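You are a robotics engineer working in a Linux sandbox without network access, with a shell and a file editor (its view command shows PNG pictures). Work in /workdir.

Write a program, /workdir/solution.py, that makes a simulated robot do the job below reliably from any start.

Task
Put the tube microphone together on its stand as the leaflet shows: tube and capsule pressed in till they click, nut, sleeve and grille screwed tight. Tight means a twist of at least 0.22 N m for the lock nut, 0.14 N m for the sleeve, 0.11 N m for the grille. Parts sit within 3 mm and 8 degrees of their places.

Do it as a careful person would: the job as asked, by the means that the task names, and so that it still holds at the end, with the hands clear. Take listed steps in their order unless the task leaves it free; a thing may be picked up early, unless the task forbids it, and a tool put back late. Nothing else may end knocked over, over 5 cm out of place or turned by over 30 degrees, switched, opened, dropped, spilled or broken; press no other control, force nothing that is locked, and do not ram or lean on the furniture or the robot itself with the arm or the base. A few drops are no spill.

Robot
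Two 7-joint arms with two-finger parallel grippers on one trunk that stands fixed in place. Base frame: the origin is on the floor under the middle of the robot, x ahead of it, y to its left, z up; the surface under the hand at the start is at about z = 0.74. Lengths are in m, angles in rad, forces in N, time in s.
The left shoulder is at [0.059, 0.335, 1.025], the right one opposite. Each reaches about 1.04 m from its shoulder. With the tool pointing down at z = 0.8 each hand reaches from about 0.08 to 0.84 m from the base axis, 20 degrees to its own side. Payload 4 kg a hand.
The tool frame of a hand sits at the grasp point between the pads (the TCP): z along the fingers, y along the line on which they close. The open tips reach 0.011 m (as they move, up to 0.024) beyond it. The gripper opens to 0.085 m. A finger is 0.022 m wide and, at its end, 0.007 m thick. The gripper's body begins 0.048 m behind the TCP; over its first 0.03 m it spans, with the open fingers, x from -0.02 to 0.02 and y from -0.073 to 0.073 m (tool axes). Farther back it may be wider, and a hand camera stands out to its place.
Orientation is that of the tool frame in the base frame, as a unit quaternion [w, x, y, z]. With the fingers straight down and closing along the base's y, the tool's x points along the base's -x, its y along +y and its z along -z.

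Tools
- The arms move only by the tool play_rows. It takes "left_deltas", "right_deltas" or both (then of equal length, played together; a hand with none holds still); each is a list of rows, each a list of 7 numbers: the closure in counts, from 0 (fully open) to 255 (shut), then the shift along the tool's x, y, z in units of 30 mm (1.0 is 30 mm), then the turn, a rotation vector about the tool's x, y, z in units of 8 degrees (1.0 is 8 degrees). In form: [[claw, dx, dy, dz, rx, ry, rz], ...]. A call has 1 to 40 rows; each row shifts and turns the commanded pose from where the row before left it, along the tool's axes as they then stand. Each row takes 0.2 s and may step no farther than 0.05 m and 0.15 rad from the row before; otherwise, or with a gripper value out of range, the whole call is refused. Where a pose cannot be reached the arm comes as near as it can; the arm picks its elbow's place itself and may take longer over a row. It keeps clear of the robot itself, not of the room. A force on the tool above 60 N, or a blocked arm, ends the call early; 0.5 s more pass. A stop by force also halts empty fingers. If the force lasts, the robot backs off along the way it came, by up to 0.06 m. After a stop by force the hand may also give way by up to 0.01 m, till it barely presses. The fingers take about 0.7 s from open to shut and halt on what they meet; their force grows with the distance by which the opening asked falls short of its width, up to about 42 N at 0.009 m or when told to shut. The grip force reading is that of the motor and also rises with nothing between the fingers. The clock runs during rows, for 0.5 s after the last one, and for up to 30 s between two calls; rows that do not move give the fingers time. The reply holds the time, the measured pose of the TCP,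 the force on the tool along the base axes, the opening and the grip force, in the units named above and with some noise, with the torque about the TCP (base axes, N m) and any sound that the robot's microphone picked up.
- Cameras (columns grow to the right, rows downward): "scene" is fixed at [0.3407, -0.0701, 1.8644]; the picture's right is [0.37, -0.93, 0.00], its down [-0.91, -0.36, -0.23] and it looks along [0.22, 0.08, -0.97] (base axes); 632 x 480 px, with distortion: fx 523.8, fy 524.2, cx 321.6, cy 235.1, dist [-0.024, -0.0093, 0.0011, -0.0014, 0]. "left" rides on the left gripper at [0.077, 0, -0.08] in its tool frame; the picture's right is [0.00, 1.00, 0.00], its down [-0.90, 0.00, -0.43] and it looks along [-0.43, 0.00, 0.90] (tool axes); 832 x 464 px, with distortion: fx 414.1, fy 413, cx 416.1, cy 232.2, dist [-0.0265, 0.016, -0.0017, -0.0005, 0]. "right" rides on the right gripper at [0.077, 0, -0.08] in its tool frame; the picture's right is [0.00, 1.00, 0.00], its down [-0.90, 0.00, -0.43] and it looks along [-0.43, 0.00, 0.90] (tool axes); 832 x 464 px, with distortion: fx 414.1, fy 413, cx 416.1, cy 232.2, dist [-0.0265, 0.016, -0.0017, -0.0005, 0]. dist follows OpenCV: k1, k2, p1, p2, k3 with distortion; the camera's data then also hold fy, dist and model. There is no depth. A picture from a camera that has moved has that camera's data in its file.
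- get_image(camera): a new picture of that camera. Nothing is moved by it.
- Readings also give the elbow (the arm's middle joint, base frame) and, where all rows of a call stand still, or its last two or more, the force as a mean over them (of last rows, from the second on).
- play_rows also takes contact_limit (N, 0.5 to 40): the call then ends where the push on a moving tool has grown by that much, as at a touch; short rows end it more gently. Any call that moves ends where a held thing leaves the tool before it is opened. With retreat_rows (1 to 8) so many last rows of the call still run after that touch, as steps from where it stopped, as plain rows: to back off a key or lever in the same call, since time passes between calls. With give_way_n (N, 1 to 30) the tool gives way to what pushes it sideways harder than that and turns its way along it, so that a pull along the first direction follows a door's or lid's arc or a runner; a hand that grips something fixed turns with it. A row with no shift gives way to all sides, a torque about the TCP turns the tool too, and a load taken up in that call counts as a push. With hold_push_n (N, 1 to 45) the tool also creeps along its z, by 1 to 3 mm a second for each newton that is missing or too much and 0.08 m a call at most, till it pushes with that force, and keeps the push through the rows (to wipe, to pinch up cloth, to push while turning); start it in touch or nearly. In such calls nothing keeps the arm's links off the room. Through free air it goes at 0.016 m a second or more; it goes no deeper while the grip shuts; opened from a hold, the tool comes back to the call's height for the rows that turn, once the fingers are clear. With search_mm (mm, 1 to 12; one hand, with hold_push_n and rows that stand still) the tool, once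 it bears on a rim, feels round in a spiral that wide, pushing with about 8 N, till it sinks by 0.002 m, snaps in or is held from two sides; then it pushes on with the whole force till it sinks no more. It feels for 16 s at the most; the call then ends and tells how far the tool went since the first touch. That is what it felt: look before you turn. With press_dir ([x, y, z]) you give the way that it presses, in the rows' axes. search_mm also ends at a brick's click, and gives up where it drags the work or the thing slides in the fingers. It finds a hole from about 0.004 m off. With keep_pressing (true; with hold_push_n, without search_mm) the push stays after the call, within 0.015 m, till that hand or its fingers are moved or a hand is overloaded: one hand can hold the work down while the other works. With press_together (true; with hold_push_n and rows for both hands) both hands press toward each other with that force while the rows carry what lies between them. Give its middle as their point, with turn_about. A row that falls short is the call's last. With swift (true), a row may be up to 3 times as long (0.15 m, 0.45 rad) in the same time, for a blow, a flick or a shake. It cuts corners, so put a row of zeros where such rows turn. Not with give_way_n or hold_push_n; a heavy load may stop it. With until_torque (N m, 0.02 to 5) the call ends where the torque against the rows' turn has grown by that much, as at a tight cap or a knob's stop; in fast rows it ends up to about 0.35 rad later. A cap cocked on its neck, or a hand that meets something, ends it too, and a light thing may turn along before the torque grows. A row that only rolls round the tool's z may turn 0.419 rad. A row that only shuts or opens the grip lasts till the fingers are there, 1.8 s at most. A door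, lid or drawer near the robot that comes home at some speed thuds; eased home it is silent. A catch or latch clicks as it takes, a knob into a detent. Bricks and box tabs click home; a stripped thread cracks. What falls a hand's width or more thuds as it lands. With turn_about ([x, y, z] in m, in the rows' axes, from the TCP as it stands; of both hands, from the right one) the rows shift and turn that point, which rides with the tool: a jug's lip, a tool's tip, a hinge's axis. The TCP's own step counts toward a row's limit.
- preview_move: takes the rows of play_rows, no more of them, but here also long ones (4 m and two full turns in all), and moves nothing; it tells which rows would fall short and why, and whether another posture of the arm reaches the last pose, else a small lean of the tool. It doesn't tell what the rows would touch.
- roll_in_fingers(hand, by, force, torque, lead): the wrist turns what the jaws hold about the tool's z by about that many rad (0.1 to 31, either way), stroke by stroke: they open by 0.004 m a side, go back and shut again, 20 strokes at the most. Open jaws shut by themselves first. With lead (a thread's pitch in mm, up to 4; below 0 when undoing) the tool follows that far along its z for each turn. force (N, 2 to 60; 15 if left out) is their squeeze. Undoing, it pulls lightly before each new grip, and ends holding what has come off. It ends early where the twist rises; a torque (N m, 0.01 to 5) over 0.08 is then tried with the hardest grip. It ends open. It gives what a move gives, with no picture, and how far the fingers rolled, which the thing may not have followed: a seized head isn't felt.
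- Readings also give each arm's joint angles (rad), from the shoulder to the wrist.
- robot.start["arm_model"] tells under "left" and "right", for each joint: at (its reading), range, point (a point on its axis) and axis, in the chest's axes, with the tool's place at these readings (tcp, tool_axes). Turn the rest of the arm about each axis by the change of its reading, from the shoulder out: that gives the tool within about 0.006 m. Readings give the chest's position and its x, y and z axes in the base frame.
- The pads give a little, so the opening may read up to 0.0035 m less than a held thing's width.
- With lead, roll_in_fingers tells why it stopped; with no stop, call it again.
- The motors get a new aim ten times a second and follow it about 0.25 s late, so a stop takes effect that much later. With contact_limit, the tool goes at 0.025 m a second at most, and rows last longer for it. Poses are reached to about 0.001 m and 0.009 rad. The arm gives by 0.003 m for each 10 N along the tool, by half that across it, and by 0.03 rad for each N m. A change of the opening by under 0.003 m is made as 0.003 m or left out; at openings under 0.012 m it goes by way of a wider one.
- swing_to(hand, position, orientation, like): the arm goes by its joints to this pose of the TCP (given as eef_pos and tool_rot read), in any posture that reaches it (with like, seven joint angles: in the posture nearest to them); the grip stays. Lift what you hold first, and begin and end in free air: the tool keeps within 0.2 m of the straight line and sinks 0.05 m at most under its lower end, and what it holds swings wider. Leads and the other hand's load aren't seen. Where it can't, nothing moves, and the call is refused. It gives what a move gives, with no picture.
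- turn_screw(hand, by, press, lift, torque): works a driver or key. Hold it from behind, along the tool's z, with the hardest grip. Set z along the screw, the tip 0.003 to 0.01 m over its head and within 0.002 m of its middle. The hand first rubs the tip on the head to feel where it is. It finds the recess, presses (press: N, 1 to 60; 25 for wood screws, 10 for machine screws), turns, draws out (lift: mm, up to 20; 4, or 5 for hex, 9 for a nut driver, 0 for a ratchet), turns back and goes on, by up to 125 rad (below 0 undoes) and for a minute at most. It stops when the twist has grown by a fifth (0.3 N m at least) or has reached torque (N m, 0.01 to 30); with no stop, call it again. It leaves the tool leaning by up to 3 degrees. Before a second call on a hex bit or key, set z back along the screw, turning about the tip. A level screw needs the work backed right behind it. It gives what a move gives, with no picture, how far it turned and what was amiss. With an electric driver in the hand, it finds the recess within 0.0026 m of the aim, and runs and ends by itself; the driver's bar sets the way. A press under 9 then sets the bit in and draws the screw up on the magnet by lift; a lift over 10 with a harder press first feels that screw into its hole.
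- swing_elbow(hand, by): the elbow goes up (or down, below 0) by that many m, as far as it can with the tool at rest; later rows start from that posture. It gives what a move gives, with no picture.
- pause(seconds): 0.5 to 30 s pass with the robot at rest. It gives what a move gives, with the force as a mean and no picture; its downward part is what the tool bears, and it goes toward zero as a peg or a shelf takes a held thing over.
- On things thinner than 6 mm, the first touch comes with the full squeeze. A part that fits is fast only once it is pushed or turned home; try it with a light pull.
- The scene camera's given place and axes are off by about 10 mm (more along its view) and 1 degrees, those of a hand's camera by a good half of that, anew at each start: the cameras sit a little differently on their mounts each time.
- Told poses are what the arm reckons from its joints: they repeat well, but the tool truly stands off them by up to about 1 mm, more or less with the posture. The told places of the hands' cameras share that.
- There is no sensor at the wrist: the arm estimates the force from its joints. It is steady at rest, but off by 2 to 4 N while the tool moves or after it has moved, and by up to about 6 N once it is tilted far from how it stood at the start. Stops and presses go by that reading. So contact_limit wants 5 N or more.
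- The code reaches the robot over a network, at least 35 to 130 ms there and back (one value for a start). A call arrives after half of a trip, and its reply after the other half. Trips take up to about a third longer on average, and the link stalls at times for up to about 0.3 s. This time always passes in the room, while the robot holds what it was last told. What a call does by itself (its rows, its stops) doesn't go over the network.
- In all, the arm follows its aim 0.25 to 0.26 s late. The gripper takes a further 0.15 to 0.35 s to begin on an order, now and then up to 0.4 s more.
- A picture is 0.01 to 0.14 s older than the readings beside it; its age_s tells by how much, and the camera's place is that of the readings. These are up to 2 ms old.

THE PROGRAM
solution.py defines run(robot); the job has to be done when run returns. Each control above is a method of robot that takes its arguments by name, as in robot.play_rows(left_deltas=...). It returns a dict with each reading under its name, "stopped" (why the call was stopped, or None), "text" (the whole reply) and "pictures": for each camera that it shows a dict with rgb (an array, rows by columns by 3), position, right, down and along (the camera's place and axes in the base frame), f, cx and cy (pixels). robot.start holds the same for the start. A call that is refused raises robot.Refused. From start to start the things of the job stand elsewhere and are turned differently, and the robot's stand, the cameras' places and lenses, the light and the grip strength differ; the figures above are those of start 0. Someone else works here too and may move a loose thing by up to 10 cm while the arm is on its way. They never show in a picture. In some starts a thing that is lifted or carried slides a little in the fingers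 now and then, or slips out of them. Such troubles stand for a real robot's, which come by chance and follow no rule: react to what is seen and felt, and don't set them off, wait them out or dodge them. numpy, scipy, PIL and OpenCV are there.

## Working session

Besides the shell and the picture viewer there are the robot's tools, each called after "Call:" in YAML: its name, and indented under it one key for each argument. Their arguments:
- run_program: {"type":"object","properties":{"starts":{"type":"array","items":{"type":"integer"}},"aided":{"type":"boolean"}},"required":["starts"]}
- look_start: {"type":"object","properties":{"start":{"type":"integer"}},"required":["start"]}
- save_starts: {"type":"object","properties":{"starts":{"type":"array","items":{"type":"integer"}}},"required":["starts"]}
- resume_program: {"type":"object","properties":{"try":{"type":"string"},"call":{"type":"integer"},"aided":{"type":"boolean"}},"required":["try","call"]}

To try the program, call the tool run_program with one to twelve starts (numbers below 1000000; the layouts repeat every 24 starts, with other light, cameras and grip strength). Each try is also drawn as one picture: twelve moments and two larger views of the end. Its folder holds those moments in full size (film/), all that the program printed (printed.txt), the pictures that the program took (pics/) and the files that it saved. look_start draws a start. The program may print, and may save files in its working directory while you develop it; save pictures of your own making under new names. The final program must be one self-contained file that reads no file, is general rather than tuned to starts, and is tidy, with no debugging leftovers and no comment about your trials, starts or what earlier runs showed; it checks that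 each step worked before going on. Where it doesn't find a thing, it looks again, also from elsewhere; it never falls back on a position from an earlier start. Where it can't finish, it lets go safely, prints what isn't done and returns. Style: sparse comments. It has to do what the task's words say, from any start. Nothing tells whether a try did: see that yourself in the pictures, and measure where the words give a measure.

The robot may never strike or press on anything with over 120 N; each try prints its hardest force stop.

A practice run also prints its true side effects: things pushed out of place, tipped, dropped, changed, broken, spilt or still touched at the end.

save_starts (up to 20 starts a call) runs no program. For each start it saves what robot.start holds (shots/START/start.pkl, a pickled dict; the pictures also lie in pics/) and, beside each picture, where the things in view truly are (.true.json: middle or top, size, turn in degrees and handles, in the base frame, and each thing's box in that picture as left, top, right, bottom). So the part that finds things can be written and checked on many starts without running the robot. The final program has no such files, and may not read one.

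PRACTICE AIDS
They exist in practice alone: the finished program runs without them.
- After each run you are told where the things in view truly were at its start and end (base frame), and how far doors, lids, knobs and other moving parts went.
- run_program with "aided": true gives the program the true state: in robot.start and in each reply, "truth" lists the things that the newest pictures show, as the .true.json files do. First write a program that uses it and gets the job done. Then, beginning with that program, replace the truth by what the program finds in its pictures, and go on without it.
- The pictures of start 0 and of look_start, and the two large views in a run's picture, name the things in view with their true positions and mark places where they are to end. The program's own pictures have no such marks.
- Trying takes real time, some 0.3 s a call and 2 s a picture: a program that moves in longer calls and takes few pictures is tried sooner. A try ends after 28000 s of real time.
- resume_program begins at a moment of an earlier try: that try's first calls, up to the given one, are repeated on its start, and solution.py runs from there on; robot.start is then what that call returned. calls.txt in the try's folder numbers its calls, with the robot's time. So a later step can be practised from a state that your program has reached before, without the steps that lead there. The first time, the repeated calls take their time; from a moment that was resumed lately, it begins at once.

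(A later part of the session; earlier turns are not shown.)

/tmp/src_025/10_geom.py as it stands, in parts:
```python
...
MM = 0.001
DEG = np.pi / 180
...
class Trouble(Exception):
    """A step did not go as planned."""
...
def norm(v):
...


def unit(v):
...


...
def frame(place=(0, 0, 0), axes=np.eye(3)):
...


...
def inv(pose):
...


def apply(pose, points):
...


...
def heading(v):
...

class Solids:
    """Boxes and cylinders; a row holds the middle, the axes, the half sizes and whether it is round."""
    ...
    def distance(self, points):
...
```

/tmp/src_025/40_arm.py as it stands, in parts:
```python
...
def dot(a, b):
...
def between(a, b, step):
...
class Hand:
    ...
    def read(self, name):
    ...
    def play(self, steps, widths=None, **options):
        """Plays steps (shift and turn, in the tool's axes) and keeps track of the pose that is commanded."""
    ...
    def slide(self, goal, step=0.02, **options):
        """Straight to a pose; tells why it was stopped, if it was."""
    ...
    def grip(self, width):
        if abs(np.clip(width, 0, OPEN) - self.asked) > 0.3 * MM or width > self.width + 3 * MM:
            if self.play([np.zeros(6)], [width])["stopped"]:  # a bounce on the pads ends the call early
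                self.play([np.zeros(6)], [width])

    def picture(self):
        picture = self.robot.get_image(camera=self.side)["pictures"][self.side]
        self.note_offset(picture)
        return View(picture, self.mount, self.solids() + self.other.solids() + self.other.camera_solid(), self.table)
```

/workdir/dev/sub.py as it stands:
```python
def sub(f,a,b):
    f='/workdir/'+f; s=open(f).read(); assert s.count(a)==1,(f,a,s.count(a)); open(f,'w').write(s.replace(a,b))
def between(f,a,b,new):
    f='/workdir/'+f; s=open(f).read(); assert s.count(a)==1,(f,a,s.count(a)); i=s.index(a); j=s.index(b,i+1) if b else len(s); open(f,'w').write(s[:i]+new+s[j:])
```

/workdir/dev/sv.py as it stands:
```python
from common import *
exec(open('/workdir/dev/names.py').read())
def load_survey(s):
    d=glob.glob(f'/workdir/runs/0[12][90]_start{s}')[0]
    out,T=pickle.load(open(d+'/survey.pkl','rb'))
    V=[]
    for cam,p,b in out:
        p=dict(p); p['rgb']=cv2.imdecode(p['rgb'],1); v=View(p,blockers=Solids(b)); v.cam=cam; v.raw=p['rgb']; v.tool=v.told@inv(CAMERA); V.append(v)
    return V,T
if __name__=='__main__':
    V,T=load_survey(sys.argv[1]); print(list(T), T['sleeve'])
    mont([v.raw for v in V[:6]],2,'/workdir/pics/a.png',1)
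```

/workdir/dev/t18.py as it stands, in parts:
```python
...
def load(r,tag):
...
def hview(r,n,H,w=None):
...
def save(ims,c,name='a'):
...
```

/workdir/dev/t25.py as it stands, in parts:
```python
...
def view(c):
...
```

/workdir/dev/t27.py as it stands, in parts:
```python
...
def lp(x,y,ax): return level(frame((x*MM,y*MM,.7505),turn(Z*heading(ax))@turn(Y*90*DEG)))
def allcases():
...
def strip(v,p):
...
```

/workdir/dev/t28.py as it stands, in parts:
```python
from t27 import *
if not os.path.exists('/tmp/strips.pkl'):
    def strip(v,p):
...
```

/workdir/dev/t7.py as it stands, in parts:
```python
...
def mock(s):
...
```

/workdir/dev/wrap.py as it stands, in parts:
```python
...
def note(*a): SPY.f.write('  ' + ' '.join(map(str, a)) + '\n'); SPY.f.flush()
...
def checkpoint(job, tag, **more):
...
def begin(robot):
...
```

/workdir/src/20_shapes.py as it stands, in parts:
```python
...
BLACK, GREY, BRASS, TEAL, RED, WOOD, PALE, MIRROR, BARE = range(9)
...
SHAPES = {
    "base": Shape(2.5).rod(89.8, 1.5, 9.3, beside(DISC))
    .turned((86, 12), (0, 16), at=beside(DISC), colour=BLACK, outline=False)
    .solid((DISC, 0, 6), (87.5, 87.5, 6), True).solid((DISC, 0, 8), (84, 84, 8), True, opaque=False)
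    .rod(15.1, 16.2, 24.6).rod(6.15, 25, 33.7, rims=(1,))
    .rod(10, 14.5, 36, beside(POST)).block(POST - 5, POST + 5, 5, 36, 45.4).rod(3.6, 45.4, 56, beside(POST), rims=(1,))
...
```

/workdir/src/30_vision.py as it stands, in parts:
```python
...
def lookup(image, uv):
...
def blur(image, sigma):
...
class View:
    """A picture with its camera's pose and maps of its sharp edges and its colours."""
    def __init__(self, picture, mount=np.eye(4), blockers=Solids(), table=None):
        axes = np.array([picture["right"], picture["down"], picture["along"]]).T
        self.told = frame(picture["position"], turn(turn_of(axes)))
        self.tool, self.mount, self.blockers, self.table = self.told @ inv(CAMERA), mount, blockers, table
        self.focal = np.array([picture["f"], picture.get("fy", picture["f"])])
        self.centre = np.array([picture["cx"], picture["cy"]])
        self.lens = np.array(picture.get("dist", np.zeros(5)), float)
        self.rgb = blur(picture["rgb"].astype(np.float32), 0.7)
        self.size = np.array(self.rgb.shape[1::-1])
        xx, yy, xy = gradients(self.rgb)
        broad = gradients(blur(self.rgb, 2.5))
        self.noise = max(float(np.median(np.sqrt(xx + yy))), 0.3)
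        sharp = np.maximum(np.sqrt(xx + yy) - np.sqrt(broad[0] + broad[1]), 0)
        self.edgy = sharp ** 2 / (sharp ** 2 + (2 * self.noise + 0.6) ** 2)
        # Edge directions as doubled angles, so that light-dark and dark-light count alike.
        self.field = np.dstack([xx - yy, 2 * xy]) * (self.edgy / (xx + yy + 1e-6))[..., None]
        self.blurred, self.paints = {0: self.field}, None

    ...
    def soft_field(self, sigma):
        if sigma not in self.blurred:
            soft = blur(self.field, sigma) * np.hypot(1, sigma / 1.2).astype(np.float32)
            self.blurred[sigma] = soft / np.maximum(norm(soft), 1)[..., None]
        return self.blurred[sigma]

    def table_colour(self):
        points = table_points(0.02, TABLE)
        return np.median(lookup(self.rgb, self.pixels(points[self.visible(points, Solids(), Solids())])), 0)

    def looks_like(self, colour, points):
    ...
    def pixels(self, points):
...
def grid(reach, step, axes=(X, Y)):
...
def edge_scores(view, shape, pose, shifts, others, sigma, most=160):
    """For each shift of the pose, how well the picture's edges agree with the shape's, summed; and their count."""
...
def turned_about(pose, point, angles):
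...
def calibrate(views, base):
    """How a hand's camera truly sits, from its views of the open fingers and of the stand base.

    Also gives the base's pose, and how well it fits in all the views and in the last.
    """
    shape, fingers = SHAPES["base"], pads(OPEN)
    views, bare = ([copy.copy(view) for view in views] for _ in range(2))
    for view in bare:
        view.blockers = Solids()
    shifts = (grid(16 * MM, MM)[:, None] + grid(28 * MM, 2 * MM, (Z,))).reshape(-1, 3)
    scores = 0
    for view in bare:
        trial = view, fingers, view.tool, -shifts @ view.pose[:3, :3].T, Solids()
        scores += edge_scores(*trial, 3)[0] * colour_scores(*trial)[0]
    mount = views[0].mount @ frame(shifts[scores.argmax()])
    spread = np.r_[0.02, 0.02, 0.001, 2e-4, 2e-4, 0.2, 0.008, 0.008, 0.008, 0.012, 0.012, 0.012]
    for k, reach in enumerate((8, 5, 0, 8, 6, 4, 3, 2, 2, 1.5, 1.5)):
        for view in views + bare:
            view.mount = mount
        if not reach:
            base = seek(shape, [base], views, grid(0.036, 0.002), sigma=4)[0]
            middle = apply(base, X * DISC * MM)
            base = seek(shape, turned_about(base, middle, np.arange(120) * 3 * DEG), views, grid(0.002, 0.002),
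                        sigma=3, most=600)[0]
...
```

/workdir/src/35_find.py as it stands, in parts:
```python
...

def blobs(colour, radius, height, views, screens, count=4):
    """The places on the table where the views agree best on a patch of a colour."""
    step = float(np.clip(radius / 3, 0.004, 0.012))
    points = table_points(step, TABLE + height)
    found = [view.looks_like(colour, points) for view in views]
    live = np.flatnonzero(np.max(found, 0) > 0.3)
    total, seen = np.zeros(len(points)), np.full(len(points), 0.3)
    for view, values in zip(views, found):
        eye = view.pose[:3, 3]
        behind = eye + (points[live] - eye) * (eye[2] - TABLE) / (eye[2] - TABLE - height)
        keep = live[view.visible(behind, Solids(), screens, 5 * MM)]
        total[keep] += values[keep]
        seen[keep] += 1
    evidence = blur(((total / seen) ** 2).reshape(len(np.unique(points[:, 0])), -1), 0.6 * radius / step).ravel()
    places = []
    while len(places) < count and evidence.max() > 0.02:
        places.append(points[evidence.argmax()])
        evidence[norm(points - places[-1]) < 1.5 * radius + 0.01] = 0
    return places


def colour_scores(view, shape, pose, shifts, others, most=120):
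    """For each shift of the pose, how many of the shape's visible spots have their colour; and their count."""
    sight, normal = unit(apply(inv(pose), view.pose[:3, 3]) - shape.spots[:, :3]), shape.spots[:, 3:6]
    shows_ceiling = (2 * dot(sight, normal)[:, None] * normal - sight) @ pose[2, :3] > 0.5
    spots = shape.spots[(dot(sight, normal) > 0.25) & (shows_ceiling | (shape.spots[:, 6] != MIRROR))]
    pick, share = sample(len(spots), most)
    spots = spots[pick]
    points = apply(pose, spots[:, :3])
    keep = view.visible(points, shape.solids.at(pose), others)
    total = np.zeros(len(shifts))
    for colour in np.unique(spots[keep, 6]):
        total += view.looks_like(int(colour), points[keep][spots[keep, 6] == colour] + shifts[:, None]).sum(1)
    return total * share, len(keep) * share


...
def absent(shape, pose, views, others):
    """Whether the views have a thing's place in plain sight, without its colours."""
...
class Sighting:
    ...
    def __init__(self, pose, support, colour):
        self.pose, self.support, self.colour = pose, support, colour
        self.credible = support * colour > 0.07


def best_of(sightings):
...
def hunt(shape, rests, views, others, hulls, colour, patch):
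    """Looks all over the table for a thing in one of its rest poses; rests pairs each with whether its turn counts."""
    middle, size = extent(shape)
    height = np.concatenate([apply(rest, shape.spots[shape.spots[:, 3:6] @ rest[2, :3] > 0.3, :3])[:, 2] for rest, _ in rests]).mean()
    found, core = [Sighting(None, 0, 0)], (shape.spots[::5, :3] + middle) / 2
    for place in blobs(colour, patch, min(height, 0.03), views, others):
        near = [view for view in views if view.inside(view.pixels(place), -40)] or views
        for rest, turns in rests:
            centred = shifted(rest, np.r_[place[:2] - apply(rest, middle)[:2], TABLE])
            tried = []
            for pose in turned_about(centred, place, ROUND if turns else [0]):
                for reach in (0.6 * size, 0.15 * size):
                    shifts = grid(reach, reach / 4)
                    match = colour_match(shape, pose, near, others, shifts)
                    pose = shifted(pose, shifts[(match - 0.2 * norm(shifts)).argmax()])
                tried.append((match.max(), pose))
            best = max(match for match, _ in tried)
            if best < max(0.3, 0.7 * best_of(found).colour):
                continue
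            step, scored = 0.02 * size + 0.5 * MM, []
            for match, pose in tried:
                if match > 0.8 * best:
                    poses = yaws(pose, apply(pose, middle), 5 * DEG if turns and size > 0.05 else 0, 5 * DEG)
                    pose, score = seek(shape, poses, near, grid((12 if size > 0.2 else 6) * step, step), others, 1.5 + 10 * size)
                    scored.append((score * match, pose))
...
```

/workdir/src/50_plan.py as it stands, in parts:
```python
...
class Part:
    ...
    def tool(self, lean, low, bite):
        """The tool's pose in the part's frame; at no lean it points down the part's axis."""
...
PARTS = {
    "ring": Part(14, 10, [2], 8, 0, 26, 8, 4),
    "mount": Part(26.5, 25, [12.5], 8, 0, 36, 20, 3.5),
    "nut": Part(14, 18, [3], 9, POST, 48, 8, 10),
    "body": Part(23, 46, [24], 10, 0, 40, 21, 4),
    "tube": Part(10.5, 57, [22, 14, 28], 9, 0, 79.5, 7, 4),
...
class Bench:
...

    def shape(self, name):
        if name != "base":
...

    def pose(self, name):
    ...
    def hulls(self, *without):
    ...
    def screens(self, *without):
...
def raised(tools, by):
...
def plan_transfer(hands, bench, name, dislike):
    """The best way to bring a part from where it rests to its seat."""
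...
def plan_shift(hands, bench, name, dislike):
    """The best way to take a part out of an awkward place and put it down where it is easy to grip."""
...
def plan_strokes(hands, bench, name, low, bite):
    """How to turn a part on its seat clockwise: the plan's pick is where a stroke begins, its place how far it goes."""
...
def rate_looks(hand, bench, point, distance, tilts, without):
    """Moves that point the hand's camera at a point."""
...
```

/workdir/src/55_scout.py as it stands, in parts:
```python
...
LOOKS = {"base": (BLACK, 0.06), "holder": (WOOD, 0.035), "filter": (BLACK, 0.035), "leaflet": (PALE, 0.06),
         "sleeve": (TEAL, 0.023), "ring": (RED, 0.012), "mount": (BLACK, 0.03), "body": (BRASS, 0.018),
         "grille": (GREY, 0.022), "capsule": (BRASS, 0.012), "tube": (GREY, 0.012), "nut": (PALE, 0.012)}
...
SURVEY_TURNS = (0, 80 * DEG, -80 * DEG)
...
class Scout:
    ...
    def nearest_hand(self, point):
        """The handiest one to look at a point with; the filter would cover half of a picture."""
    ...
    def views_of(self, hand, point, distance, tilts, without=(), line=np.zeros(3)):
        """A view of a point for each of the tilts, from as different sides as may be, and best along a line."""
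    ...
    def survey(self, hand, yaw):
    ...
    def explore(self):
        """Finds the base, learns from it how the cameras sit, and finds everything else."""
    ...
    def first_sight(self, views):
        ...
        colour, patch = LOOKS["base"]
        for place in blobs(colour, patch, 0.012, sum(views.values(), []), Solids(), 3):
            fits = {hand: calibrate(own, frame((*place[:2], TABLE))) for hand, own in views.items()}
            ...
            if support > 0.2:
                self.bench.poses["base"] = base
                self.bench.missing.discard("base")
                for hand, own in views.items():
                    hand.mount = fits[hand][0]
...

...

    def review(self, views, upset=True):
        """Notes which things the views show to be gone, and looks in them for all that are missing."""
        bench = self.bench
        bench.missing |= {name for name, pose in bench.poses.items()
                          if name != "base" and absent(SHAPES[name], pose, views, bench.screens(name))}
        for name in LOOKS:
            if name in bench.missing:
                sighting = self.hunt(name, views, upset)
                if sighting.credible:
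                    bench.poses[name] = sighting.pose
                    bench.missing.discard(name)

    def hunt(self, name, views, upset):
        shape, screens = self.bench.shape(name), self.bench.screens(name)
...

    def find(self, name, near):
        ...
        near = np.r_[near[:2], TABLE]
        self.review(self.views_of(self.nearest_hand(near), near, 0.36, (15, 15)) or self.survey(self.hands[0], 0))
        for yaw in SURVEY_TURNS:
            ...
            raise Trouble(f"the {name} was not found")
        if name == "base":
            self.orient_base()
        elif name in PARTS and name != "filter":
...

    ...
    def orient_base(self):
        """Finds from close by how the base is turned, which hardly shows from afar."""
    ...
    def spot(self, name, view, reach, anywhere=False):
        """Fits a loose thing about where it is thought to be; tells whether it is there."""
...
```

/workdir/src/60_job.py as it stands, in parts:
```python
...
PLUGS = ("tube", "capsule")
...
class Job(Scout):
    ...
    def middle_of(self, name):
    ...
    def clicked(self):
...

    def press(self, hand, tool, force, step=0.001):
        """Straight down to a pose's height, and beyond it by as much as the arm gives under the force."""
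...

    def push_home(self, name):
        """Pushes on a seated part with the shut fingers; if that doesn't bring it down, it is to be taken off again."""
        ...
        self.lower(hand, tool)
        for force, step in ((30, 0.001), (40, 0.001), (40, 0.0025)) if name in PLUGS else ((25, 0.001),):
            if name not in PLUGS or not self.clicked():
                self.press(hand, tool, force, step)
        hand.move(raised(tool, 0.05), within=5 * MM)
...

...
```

View /workdir/pics/a.png

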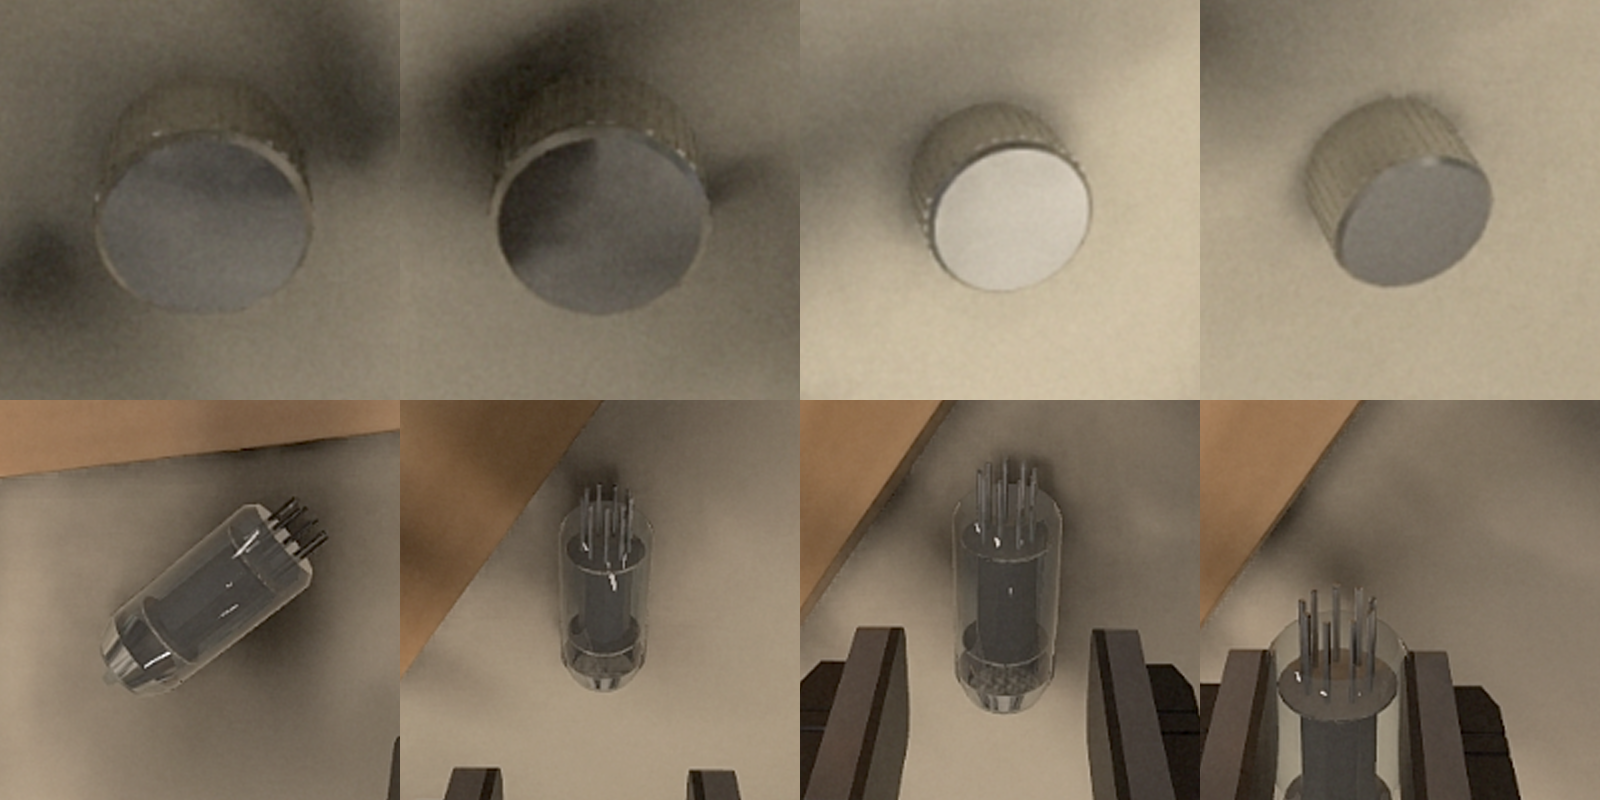

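```bash
cd /workdir/dev; grep -l "tube_way_round\|likeness" *.py; ls *.pkl; ls ../runs | tr '\n' ' '; grep -c "tube way" ../runs/*/log.txt 2>/dev/null | grep -v ":0"
```

```text
t30.py
wrap.py
found_100.pkl
found_101.pkl
found_102.pkl
found_103.pkl
found_104.pkl
found_105.pkl
found_106.pkl
found_107.pkl
found_108.pkl
found_109.pkl
found_110.pkl
found_111.pkl
found_112.pkl
found_113.pkl
found_114.pkl
found_115.pkl
found_116.pkl
found_117.pkl
found_118.pkl
found_119.pkl
found_120.pkl
found_121.pkl
found_122.pkl
found_123.pkl
sv_truth.pkl
002_start1 004_start0 005_start18 006_start0 007_start18 008_start18 009_start18 010_start18 011_start18 012_start18 013_start18 014_start18 015_start18 016_start18 017_start18 018_start18 019_start100 019_start101 019_start102 019_start103 019_start104 019_start105 019_start106 019_start107 019_start108 019_start109 019_start110 019_start111 020_start112 020_start113 020_start114 020_start115 020_start116 020_start117 020_start118 020_start119 020_start120 020_start121 020_start122 020_start123 021_start0 021_start18 022_start0 022_start18 023_start0 024_start0 025_start30 025_start31 025_start36 027_start245 027_start254 027_start256 027_start260 028_start256 029_start242 029_start247 029_start252 029_start263 029_start278 029_start284 ../runs/023_start0/log.txt:1
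../runs/025_start30/log.txt:1
../runs/025_start31/log.txt:3
../runs/027_start245/log.txt:1
../runs/027_start254/log.txt:1
../runs/027_start256/log.txt:2
../runs/029_start247/log.txt:2
../runs/029_start252/log.txt:1
../runs/029_start263/log.txt:2
../runs/029_start278/log.txt:1
../runs/029_start284/log.txt:1
```

```bash
cd /workdir/dev; cat t30.py; head -30 t7.py; grep -B3 "tube way" ../runs/029_start252/log.txt | cut -c1-160
```

```text
from t27 import *
bad=0
for n,v,p in allcases():
    out=[]
    for flip in (0,1):
        for dz,dy,a in ((0,0,0),(6,1,3),(-6,-1,-3)):
            m=apply(p,Z*.026); q=turned_about(p,m,[flip*np.pi+a*DEG])[0]; q=shifted(q,p[:3,2]*dz*MM+np.cross(Z,p[:3,2])*dy*MM)
            r=tube_way_round(q,v); out.append(dot(r[:3,3]-p[:3,3],p[:3,2])/MM if dot(r[:3,2],p[:3,2])>0 else 99)
    if max(np.abs(out))>2.6: print(n,np.round(out,1))
from sv import *
class Mock:
    class Refused(Exception): pass
def mock(s):
    r=Mock(); r.start=pickle.load(open(f'/workdir/shots/{s%24}/start.pkl','rb')); return r
GR={'nut':(3*MM,9*MM),'sleeve':(60*MM,10*MM),'grille':(20*MM,10*MM)}
if __name__=='__main__':
  for s in map(int,sys.argv[1:]):
    job=Job(mock(s)); B=job.bench; B.poses=pickle.load(open(f'found_{s}.pkl','rb')); B.missing=set(); line=f'{s} L{s%24}'; t0=time.time()
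    for n in PARTS:
        plan=plan_transfer(job.hands,B,n,[])
        if plan.cost>2.3:
            line+=f' | {n[:4]} {plan.cost:.1f}'+(f' {plan.hand.side[0]}{plan.grasp.key} ({plan.pick.cost:.1f}+{plan.place.cost:.1f})' if np.isfinite(plan.cost) else '')
            if plan.cost>3:
                p=plan_shift(job.hands,B,n,[]); line+=f' shift {p.cost:.1f}'+(f' {p.hand.side[0]}{p.grasp.key} ({p.pick.cost:.1f}+{p.place.cost:.1f})' if np.isfinite(p.cost) else '')
        B.poses.pop(n); B.fitted[n]=PARTS[n].seat
        if n in GR:
            p=plan_strokes(job.hands,B,n,*GR[n]); line+=f' [{n[:3]} {p.cost:.1f} {p.hand.side[0]}{p.grasp.key} {p.place:.1f}]'
    print(line,f'{time.time()-t0:.0f}s',flush=True)
#184 get_image left
  hunt tube [573.9 128.9 750.5] z=[-0.999  0.043  0.   ] hx=-7.1 sup 0.53 col 0.87
  spot tube [573.9 128.7 751.1] z=[-0.999  0.052 -0.   ] hx=175.7 moved [ 0.8 -0.9  0. ] 0.0 sup 0.50 col 0.87 [0.5]
  tube way kept [574.9 128.6 751.1] z=[-0.999  0.052 -0.   ] hx=175.7
```

```bash
cd /workdir/dev; cat t27.py; cat sv.py; cat t26.py 2>/dev/null | head -30
```

```text
from t14 import *
from t18 import load,hview,save
def lp(x,y,ax): return level(frame((x*MM,y*MM,.7505),turn(Z*heading(ax))@turn(Y*90*DEG)))
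def allcases():
    out=[]
    for n,v,p in cases():
        if n==112: p=turned_about(p,apply(p,Z*.0266),[np.pi])[0]
        out.append((str(n),v,p))
    for r,n,p in (('025_start31',206,lp(684.3,-96.9,(-.903,-.43))),('025_start31',211,lp(682.9,-96.3,(-.859,-.512))),('025_start31',214,lp(683,-96.4,(-.863,-.505))),
                  ('025_start31',228,lp(598.3,-320,(-1,.04))),('025_start31',289,lp(427.5,159.7,(1,0))),('025_start30',246,lp(551.7,132.5,(.535,-.845))),('023_start0',210,lp(493.2,-161.7,(.959,.282)))):
        b,H=load(r,'tube')
        try: v=hview(r,n,H)
        except Exception as e: print(r,n,e); continue
        if p is None: p=eval(sys.argv[1])
        out.append((f'{r[-2:]}/{n}',v,p))
    return [c for c in out if abs(dot(unit(c[1].pose[:3,3]-apply(c[2],Z*.0266)),c[2][:3,2]))<0.55]
def strip(v,p):
    axis=p[:3,2]; side=unit(np.cross(axis,v.pose[:3,3]-apply(p,Z*.0266)))
    z,y=np.meshgrid(np.arange(-16,70.1,.5)*MM,np.arange(-16,16.1,.5)*MM,indexing='ij')
    return lookup(v.rgb,v.pixels(p[:3,3]+z[...,None]*axis+y[...,None]*side))
if __name__=='__main__':
    ims=[]
    for n,v,p in allcases():
        r=strip(v,p)[::-1]; r=np.clip(r/np.median(r)*150,0,255).astype(np.uint8); r=cv2.resize(r,None,fx=1.9,fy=1.9,interpolation=cv2.INTER_CUBIC); cv2.putText(r,str(n),(2,12),0,.45,(255,255,0),1)
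        for z in (0,14.6,38.6,51.7): y=int((70-z)*2*1.9); r[y,:12]=(0,255,0)
        ims.append(r)
    save(ims,15)
from common import *
exec(open('/workdir/dev/names.py').read())
def load_survey(s):
    d=glob.glob(f'/workdir/runs/0[12][90]_start{s}')[0]
    out,T=pickle.load(open(d+'/survey.pkl','rb'))
    V=[]
    for cam,p,b in out:
        p=dict(p); p['rgb']=cv2.imdecode(p['rgb'],1); v=View(p,blockers=Solids(b)); v.cam=cam; v.raw=p['rgb']; v.tool=v.told@inv(CAMERA); V.append(v)
    return V,T
if __name__=='__main__':
    V,T=load_survey(sys.argv[1]); print(list(T), T['sleeve'])
    mont([v.raw for v in V[:6]],2,'/workdir/pics/a.png',1)
from t25 import *
ims=[]
for c in cases():
    if c['name']=='nut' or (c['run'],c['n']) in (('025_start31',214),('022_start18',277),('025_start31',211),('025_start31',206)) or c['name']=='capsule':
        v=view(c); name=c['name']; b=Bench(); vars(b).update(pickle.load(open(c['state'],'rb'))['bench']); sc=b.screens(name)
        s=settle(SHAPES[name],c['true'],[v],sc,0 if stands(c['true']) else 7*DEG,2*MM)
        if name=='nut' and s.colour>0.7 or name=='capsule' and s.support>0.2: continue
        im=draw(v,[(SHAPES[name],s.pose)],size=380,others=sc); cv2.putText(im,f"{c['run'][4:]} {c['n']} {s.support:.2f} {s.colour:.2f}",(4,16),0,0.55,(255,255,0),1); ims.append(im)
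save(ims,5)
```

```bash
cd /workdir/dev; cat > t53.py <<'E'
from t27 import *
import re
def runcases():
    out=[]
    for d in sorted(glob.glob('/workdir/runs/0[2-9][7-9]_*')+glob.glob('/workdir/runs/0[3-9]*')):
        if not os.path.exists(d+'/log.txt'): continue
        r=os.path.basename(d); last=None
        for l in open(d+'/log.txt'):
            if l.startswith('#') and 'get_image' in l: last=int(l.split()[0][1:])
            if 'tube way' in l:
                x=[float(t) for t in re.findall(r'-?\d+\.\d*',l)]; p=lp(x[0],x[1],x[3:5])
                if (r,last)==('029_start263',173): p=lp(574.1,-110.1,(0.748,0.663))
                try: b,H=load(r,'tube'); out.append((f'{r[-3:]}/{last}',hview(r,last,H),p))
                except Exception as e: print(r,last,e)
    return out
if __name__=='__main__':
    ims=[]
    for n,v,p in runcases():
        r=strip(v,p)[::-1]; r=np.clip(r/np.median(r)*130,0,255).astype(np.uint8); r=cv2.resize(r,None,fx=2.2,fy=2.2,interpolation=cv2.INTER_CUBIC); cv2.putText(r,str(n),(2,12),0,.45,(255,255,0),1)
        for z in (0,14.6,38.6,51.7): y=int((70-z)*2*2.2); r[y,:12]=(0,255,0)
        ims.append(r)
    save(ims,11)
E
python3 t53.py
```

```text
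(no output)
```

View /workdir/pics/a.png

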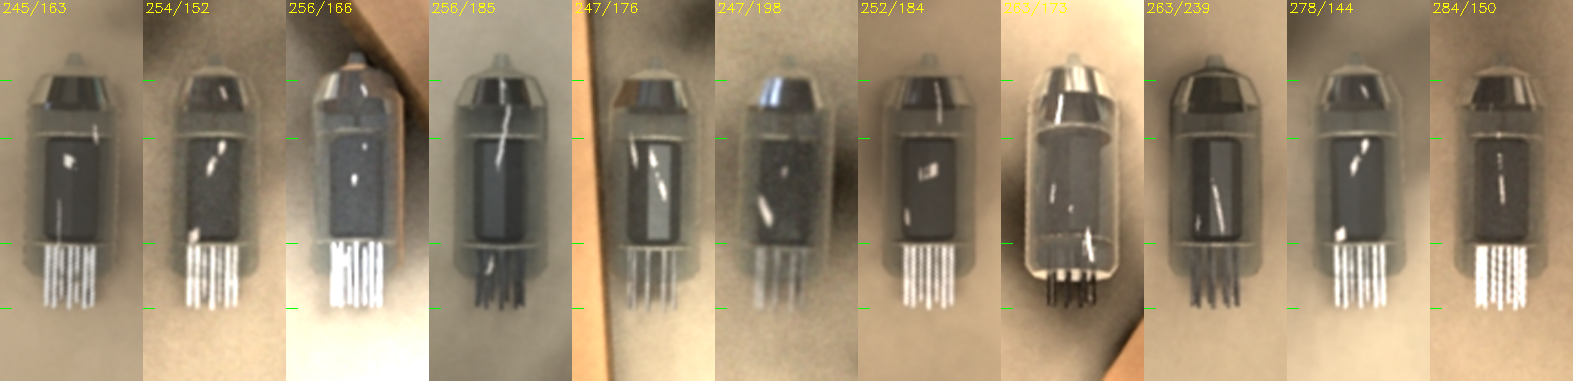

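```bash
cd /workdir/dev; python3 - <<'E'
from sub import *
sub('src/35_find.py','def blobs(colour, radius, height, views, screens, count=4):\n    """The places on the table where the views agree best on a patch of a colour."""','def blobs(colour, radius, height, views, screens, hulls=Solids(), count=5):\n    """The free places on the table where the views agree best on a patch of a colour."""')
sub('src/35_find.py','''    live = np.flatnonzero(np.max(found, 0) > 0.3)
''','''    live = np.flatnonzero(np.max(found, 0) > 0.3)
    live = live[hulls.distance(points[live]) > 0]
''')
sub('src/35_find.py','blobs(colour, patch, min(height, 0.03), views, others):','blobs(colour, patch, min(height, 0.03), views, others, hulls):')
sub('src/55_scout.py','Solids(), 3):','Solids(), count=3):')
sub('src/35_find.py','self.credible = support * colour > 0.07','self.credible, self.sure = support * colour > 0.07, support * colour > 0.13')
sub('src/35_find.py','''    sight, normal = unit(apply(inv(pose), view.pose[:3, 3]) - shape.spots[:, :3]), shape.spots[:, 3:6]
''','''    eye = apply(inv(pose), view.pose[:3, 3])
    sight, normal = unit(eye - shape.spots[:, :3]), shape.spots[:, 3:6]
''')
sub('src/35_find.py','''        total += view.looks_like(int(colour), points[keep][spots[keep, 6] == colour] + shifts[:, None]).sum(1)
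''','''        found = view.looks_like(int(colour), points[keep][spots[keep, 6] == colour] + shifts[:, None])
        shows_hand = colour == MIRROR and norm(eye) < 0.18
        total += np.maximum(found, 0.8 * shows_hand).sum(1)
''')
between('src/55_scout.py','    def review(self, views, upset=True):','    def hunt(self, name','''    def review(self, views, upset=True):
        """Notes which things the views show to be gone, and looks in them for all that are missing."""
        bench, sightings = self.bench, {}
        bench.missing |= {name for name, pose in bench.poses.items()
                          if name != "base" and absent(SHAPES[name], pose, views, bench.screens(name))}
        for name in LOOKS:
            if name in bench.missing:
                sighting = sightings[name] = self.hunt(name, views, upset)
                if sighting.sure if name in PARTS else sighting.credible:
                    bench.note(name, sighting.pose)
        return sightings

''')
between('src/55_scout.py','        self.review(self.views_of(self.nearest_hand(near)','        if name == "base":\n            self.orient_base()','''        views = self.views_of(self.nearest_hand(near), near, 0.36, (15, 15)) or self.survey(self.hands[0], 0)
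        sighting = self.review(views)[name]
        for yaw in SURVEY_TURNS:
            if name in self.bench.missing:
                views = sum((self.survey(hand, yaw) for hand in self.hands), [])
                sighting = best_of([sighting, self.review(views)[name]])
        if not sighting.credible:
            raise Trouble(f"the {name} was not found")
        self.bench.note(name, sighting.pose)
''')
sub('src/55_scout.py','''                self.bench.poses["base"] = base
                self.bench.missing.discard("base")
''','''                self.bench.note("base", base)
''')
sub('src/50_plan.py','''    def shape(self, name):''','''    def note(self, name, pose):
        self.poses[name] = pose
        self.missing.discard(name)

    def shape(self, name):''')
between('src/40_arm.py','            if self.play([np.zeros(6)], [width])["stopped"]:','    def picture(self):','''            for _ in range(2):  # a bounce on the pads or a late start ends the call early
                stopped = self.play([np.zeros(6)], [width])["stopped"]
                if not stopped and (abs(self.width - self.asked) < 2 * MM or self.read("gripper_force") > 1.2):
                    break

''')
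sub('src/60_job.py','for force, step in ((30, 0.001), (40, 0.001), (40, 0.0025)) if name in PLUGS else ((25, 0.001),):\n            if name not in PLUGS or not self.clicked():\n                self.press(hand, tool, force, step)','for more in (30, 17, 8) if name in PLUGS else (25,):\n            if name not in PLUGS or not self.clicked():\n                self.press(hand, tool, more)')
between('src/60_job.py','    def press(self, hand, tool, force, step=0.001):','    def push_home','''    def press(self, hand, tool, more):
        """Straight down to a pose's height and on, until the push has grown by so much."""
        hand.slide(raised(hand.pose, min(tool[2, 3] - hand.pose[2, 3], 0) - more / 1400), step=0.001, contact_limit=more)

''')
E
cat > x_tube.py <<'E'
def run(robot):
    job = begin(robot); job.explore(); B = job.bench; checkpoint(job, 'tube')
    print('missing', B.missing)
    if 'tube' in B.missing: return
    out = []
    for hand in job.hands:
        m = job.middle_of('tube')
        try:
            for v in job.views_of(hand, m, 0.17, (0, 0, 15), ('tube',)):
                job.spot('tube', v, 5 * MM); out.append((v.told @ v.mount, v.focal, v.centre, v.lens, cv2.imencode('.png', np.clip(v.rgb, 0, 255).round().astype(np.uint8))[1], B.poses['tube']))
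        except Trouble as e: print(e)
    pickle.dump(out, open('tube.pkl', 'wb'))
E
cd ..; python3 dev/build.py dev/x_tube.py; grep -n "press(" src/60_job.py
```

```text
78:                with contextlib.suppress(Trouble):
211:            self.press(hand, tool, 25 if name in PLUGS else 20)
323:    def press(self, hand, tool, more):
342:                self.press(hand, tool, more)
422:            with contextlib.suppress(Trouble):
432:    with contextlib.suppress(Trouble):
```

Call:
run_program:
  starts: [300,301,302,303,304,305,306,307,308,309,310,311]
  aided: true

```text
start 300: the simulator could not run this start; take another

start 301: the simulator could not run this start; take another

start 302: the simulator could not run this start; take another

start 303: the simulator could not run this start; take another

start 304: the simulator could not run this start; take another

start 305: the simulator could not run this start; take another

start 306: the simulator could not run this start; take another

start 307: the program ran to its end; ended at 202 s after 53 calls; force stops 0; side effects: none; picture: runs/030_start307/film.png
truly, at the start (base frame, m): stand base middle [0.646, 0.127, 0.768], turned -174.0 degrees; rubber ring middle [0.388, 0.156, 0.745], turned -134.0 degrees; shock mount middle [0.686, 0.33, 0.751], turned -99.0 degrees; microphone body middle [0.708, 0.526, 0.763], turned -109.0 degrees; pop filter middle [0.7, -0.13, 0.851], turned -90.0 degrees; lock nut middle [0.656, 0.459, 0.749], turned -117.0 degrees; vacuum tube middle [0.462, 0.014, 0.75], turned 120.0 degrees; sleeve middle [0.597, -0.254, 0.763], turned -140.0 degrees; capsule middle [0.529, -0.069, 0.752], turned -27.0 degrees; grille middle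 [0.432, 0.228, 0.763], turned -1.0 degrees; parts holder middle [0.63, -0.13, 0.752], turned -90.0 degrees
truly, at the end (base frame, m): stand base middle [0.646, 0.127, 0.768], turned -174.0 degrees; rubber ring middle [0.388, 0.156, 0.745], turned -134.0 degrees; shock mount middle [0.686, 0.33, 0.751], turned -99.0 degrees; microphone body middle [0.708, 0.526, 0.763], turned -109.0 degrees; pop filter middle [0.7, -0.13, 0.851], turned -90.0 degrees; lock nut middle [0.656, 0.459, 0.749], turned -117.0 degrees; vacuum tube middle [0.462, 0.014, 0.75], turned 120.0 degrees; sleeve middle [0.597, -0.254, 0.763], turned -140.0 degrees; capsule middle [0.529, -0.069, 0.752], turned -27.0 degrees; grille middle [0.432, 0.228, 0.763], turned -1.0 degrees; parts holder middle [0.63, -0.13, 0.752], turned -90.0 degrees
missing set()

start 308: the simulator could not run this start; take another

start 309: the program ran to its end; ended at 218 s after 51 calls; force stops 0; side effects: none; picture: runs/030_start309/film.png
truly, at the start (base frame, m): stand base middle [0.489, 0.108, 0.768], turned -98.0 degrees; rubber ring middle [0.646, 0.142, 0.745], turned -135.0 degrees; shock mount middle [0.711, 0.309, 0.751], turned 11.0 degrees; microphone body middle [0.585, 0.406, 0.763], turned 62.0 degrees; pop filter middle [0.758, -0.163, 0.851], turned -101.0 degrees; lock nut middle [0.666, 0.5, 0.749], turned -85.0 degrees; vacuum tube middle [0.517, -0.109, 0.75], turned -18.0 degrees; sleeve middle [0.75, 0.007, 0.763], turned -179.0 degrees; capsule middle [0.515, -0.046, 0.752], turned -15.0 degrees; grille middle [0.767, -0.276, 0.763], turned 51.0 degrees; parts holder middle [0.689, -0.15, 0.752], turned -101.0 degrees
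truly, at the end (base frame, m): stand base middle [0.489, 0.108, 0.768], turned -98.0 degrees; rubber ring middle [0.646, 0.142, 0.745], turned -135.0 degrees; shock mount middle [0.711, 0.309, 0.751], turned 11.0 degrees; microphone body middle [0.585, 0.406, 0.763], turned 62.0 degrees; pop filter middle [0.758, -0.163, 0.851], turned -101.0 degrees; lock nut middle [0.666, 0.5, 0.749], turned -85.0 degrees; vacuum tube middle [0.517, -0.109, 0.75], turned -18.0 degrees; sleeve middle [0.75, 0.007, 0.763], turned -179.0 degrees; capsule middle [0.515, -0.046, 0.752], turned -15.0 degrees; grille middle [0.767, -0.276, 0.763], turned 51.0 degrees; parts holder middle [0.689, -0.15, 0.752], turned -101.0 degrees
missing set()

start 310: the program ran to its end; ended at 215 s after 51 calls; force stops 0; side effects: none; picture: runs/030_start310/film.png
truly, at the start (base frame, m): stand base middle [0.7, 0.071, 0.768], turned -82.0 degrees; rubber ring middle [0.588, 0.216, 0.745], turned 178.0 degrees; shock mount middle [0.539, 0.39, 0.751], turned -120.0 degrees; microphone body middle [0.703, 0.357, 0.763], turned 47.0 degrees; pop filter middle [0.73, -0.177, 0.851], turned -83.0 degrees; lock nut middle [0.68, 0.435, 0.749], turned 179.0 degrees; vacuum tube middle [0.583, -0.129, 0.751], turned 79.0 degrees; sleeve middle [0.488, -0.016, 0.763], turned -14.0 degrees; capsule middle [0.672, -0.266, 0.752], turned -106.0 degrees; grille middle [0.513, 0.173, 0.763], turned -136.0 degrees
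truly, at the end (base frame, m): stand base middle [0.7, 0.071, 0.768], turned -82.0 degrees; rubber ring middle [0.588, 0.216, 0.745], turned 178.0 degrees; shock mount middle [0.539, 0.39, 0.751], turned -120.0 degrees; microphone body middle [0.703, 0.357, 0.763], turned 47.0 degrees; pop filter middle [0.73, -0.177, 0.851], turned -83.0 degrees; lock nut middle [0.68, 0.435, 0.749], turned 179.0 degrees; vacuum tube middle [0.583, -0.129, 0.751], turned 79.0 degrees; sleeve middle [0.488, -0.016, 0.763], turned -14.0 degrees; capsule middle [0.672, -0.266, 0.752], turned -106.0 degrees; grille middle [0.513, 0.173, 0.763], turned -136.0 degrees; parts holder middle [0.661, -0.184, 0.752], turned -83.0 degrees; microphone leaflet middle [0.927, 0.116, 0.873], turned -91.0 degrees
missing set()

start 311: the simulator could not run this start; take another
```

```bash
cd /workdir; ls runs | tail -14; ls runs/030_start307 | head -30; ls runs/030_start300 2>/dev/null | head; free -m
```

```text
029_start278
029_start284
030_start300
030_start301
030_start302
030_start303
030_start304
030_start305
030_start306
030_start307
030_start308
030_start309
030_start310
030_start311
calls.txt
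film
film.png
log.txt
ov_044_001_spot_tube.jpg
ov_044_002_spot_tube.jpg
ov_044_003_spot_tube.jpg
ov_053_004_spot_tube.jpg
ov_053_005_spot_tube.jpg
ov_053_006_spot_tube.jpg
pics
printed.txt
solution.py
state_035_tube.pkl
tube.pkl
log.txt
pics
printed.txt
solution.py
               total        used        free      shared  buff/cache   available
Mem:            3987         290        3790          13          62        3697
Swap:              0           0           0
```

```bash
cd /workdir; for s in 300 301 302 303 304 305 306 308 311; do echo "$s $(wc -l < runs/030_start$s/log.txt) $(tail -1 runs/030_start$s/log.txt | cut -c1-100) | $(cat runs/030_start$s/printed.txt | head -3)"; done; df -h /workdir | tail -1; du -sh runs
```

```text
300 27   hunt body [827.4 406.  740.3] z=[0. 0. 1.] hx=0.0 sup 0.39 col 0.90 | 
301 30   hunt nut [752.8 228.7 740.1] z=[0. 0. 1.] hx=-0.0 sup 0.30 col 0.87 | 
302 26   hunt body [380.3 166.8 740. ] z=[-0. -0.  1.] hx=0.0 sup 0.30 col 0.80 | 
303 28   hunt capsule [571.4 -11.6 752. ] z=[-0.989 -0.145  0.   ] hx=2.0 sup 0.25 col 0.81 | 
304 27   hunt capsule [ 461.7 -218.7  752. ] z=[-0.095  0.996 -0.   ] hx=91.0 sup 0.33 col 0.87 | 
305 26   hunt body [785.6 462.5 740.4] z=[0. 0. 1.] hx=-0.0 sup 0.35 col 0.93 | 
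306 28   hunt capsule [726.3 104.2 752. ] z=[-0.78  -0.626 -0.   ] hx=-141.1 sup 0.28 col 0.84 | 
308 29   hunt tube [588.9  16.6 750.4] z=[ 0.365  0.931 -0.   ] hx=75.0 sup 0.41 col 0.88 | 
311 29   hunt grille [763.2 -66.4 762.9] z=[-0.898  0.439 -0.   ] hx=149.0 sup 0.39 col 0.94 | 
/dev/vda        252G  3.1G   79G   4% /
1.5G	runs
```

```bash
cd /workdir/dev; cat > t54.py <<'E'
from t7 import *
import tracemalloc,resource
def rss(): return resource.getrusage(resource.RUSAGE_SELF).ru_maxrss//1024
print('start',rss())
s=102; V,T=load_survey(s); V=V[:6]; job=Job(mock(s)); B=job.bench; print('views',rss()); tracemalloc.start()
def rep(t): c,p=tracemalloc.get_traced_memory(); print(t,c>>20,p>>20,rss(),f'{time.time()-t0:.0f}s'); tracemalloc.reset_peak()
t0=time.time(); job.first_sight({h:[v for v in V if v.cam==h.side] for h in job.hands}); rep('first')
h0=job.hunt
def hh(n,v,u): r=h0(n,v,u); rep(n); return r
job.hunt=hh; job.review(V,False)
for n in ('ring','tube','filter'):
    plan_transfer(job.hands,B,n,collections.Counter()); rep('plan '+n)
plan_shift(job.hands,B,'tube',collections.Counter()); rep('shift')
plan_strokes(job.hands,B,'sleeve',.06,.01); rep('strokes')
rate_looks(job.hands[0],B,np.array([.6,.1,.76]),.2,(0,15,30,45),()); rep('looks')
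E
python3 t54.py
```

```text
start 83
views 183
first 55 267 436 7s
holder 78 85 436 13s
filter 84 90 436 13s
leaflet 102 113 436 22s
sleeve 114 120 436 26s
ring 126 133 436 26s
mount 137 144 436 41s
body 152 159 436 42s
grille 170 176 436 48s
capsule 185 192 436 51s
tube 202 209 436 60s
nut 208 218 436 60s
plan ring 208 210 436 60s
plan tube 208 209 436 61s
plan filter 208 216 436 62s
shift 208 211 436 66s
strokes 208 210 436 67s
looks 208 214 436 67s
```

```bash
cd /workdir/dev; python3 - <<'E'
from sub import *
between('src/30_vision.py','        if sigma not in self.blurred:','    def table_colour','''        if sigma != self.sigma:
            soft = blur(self.field, sigma) * np.hypot(1, sigma / 1.2).astype(np.float32)
            self.sigma, self.soft = sigma, soft / np.maximum(np.hypot(soft[..., :1], soft[..., 1:]), 1)
        return self.soft

''')
sub('src/30_vision.py','self.blurred, self.paints = {0: self.field}, None','self.sigma, self.soft, self.paints = None, None, None')
between('src/30_vision.py','    shifts = (grid(16 * MM, MM)[:, None]','    spread = np.r_[0.02, 0.02','''    shifts = grid(28 * MM, 2 * MM, (Z,))[:, None] + grid(16 * MM, MM)
    scores = np.zeros(shifts.shape[:2])
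    for view, (k, layer) in itertools.product(bare, enumerate(shifts)):
        trial = view, fingers, view.tool, -layer @ view.pose[:3, :3].T, Solids()
        scores[k] += edge_scores(*trial, 3)[0] * colour_scores(*trial)[0]
    mount = views[0].mount @ frame(shifts.reshape(-1, 3)[scores.argmax()])
''')
E
python3 t54.py | sed -n '3p;14p;20p'
cat > t55.py <<'E'
from t53 import *
YAW={307:120,309:-18,310:79}
def extra():
    out=[]
    for f in sorted(glob.glob('/workdir/runs/*/tube.pkl')):
        s=int(f.split('start')[1].split('/')[0])
        for k,(pose,fo,c,lens,png,p) in enumerate(pickle.load(open(f,'rb'))):
            v=View(dict(right=pose[:3,0],down=pose[:3,1],along=pose[:3,2],position=pose[:3,3],f=fo[0],fy=fo[1],cx=c[0],cy=c[1],dist=lens,rgb=cv2.imdecode(png,1))); v.rgb=cv2.imdecode(png,1).astype(np.float32)
            if np.cos(heading(p[:3,2])-YAW[s]*DEG)<0: p=turned_about(p,apply(p,Z*.0266),[np.pi])[0]
            out.append((f'{s}/{k}',v,p))
    return out
if __name__=='__main__':
    C=allcases()+runcases()+extra(); S=[]
    for n,v,p in C:
        axis=p[:3,2]; sight=unit(v.pose[:3,3]-apply(p,Z*.0266)); side=unit(np.cross(axis,sight))
        z,y=np.meshgrid(np.arange(-36,89.1,.5)*MM,np.arange(-16,16.1,.5)*MM,indexing='ij')
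        S.append((n,dot(sight,axis),norm(v.pose[:3,3]-p[:3,3]),lookup(v.rgb,v.pixels(p[:3,3]+z[...,None]*axis+y[...,None]*side))))
    pickle.dump(S,open('strips.pkl','wb')); ims=[]
    for n,d,dist,r in S:
        r=r[40:-38][::-1]; r=np.clip(r/np.median(r)*130,0,255).astype(np.uint8); r=cv2.resize(r,None,fx=1.5,fy=1.5,interpolation=cv2.INTER_CUBIC); cv2.putText(r,str(n),(2,12),0,.45,(255,255,0),1); cv2.putText(r,f'{d:.2f} {dist:.2f}',(2,26),0,.45,(255,255,0),1); ims.append(r)
    print(len(S)); save(ims,16)
E
python3 t55.py
```

```text
first 20 62 226 6s
nut 37 53 226 55s
looks 37 43 226 61s
67
```

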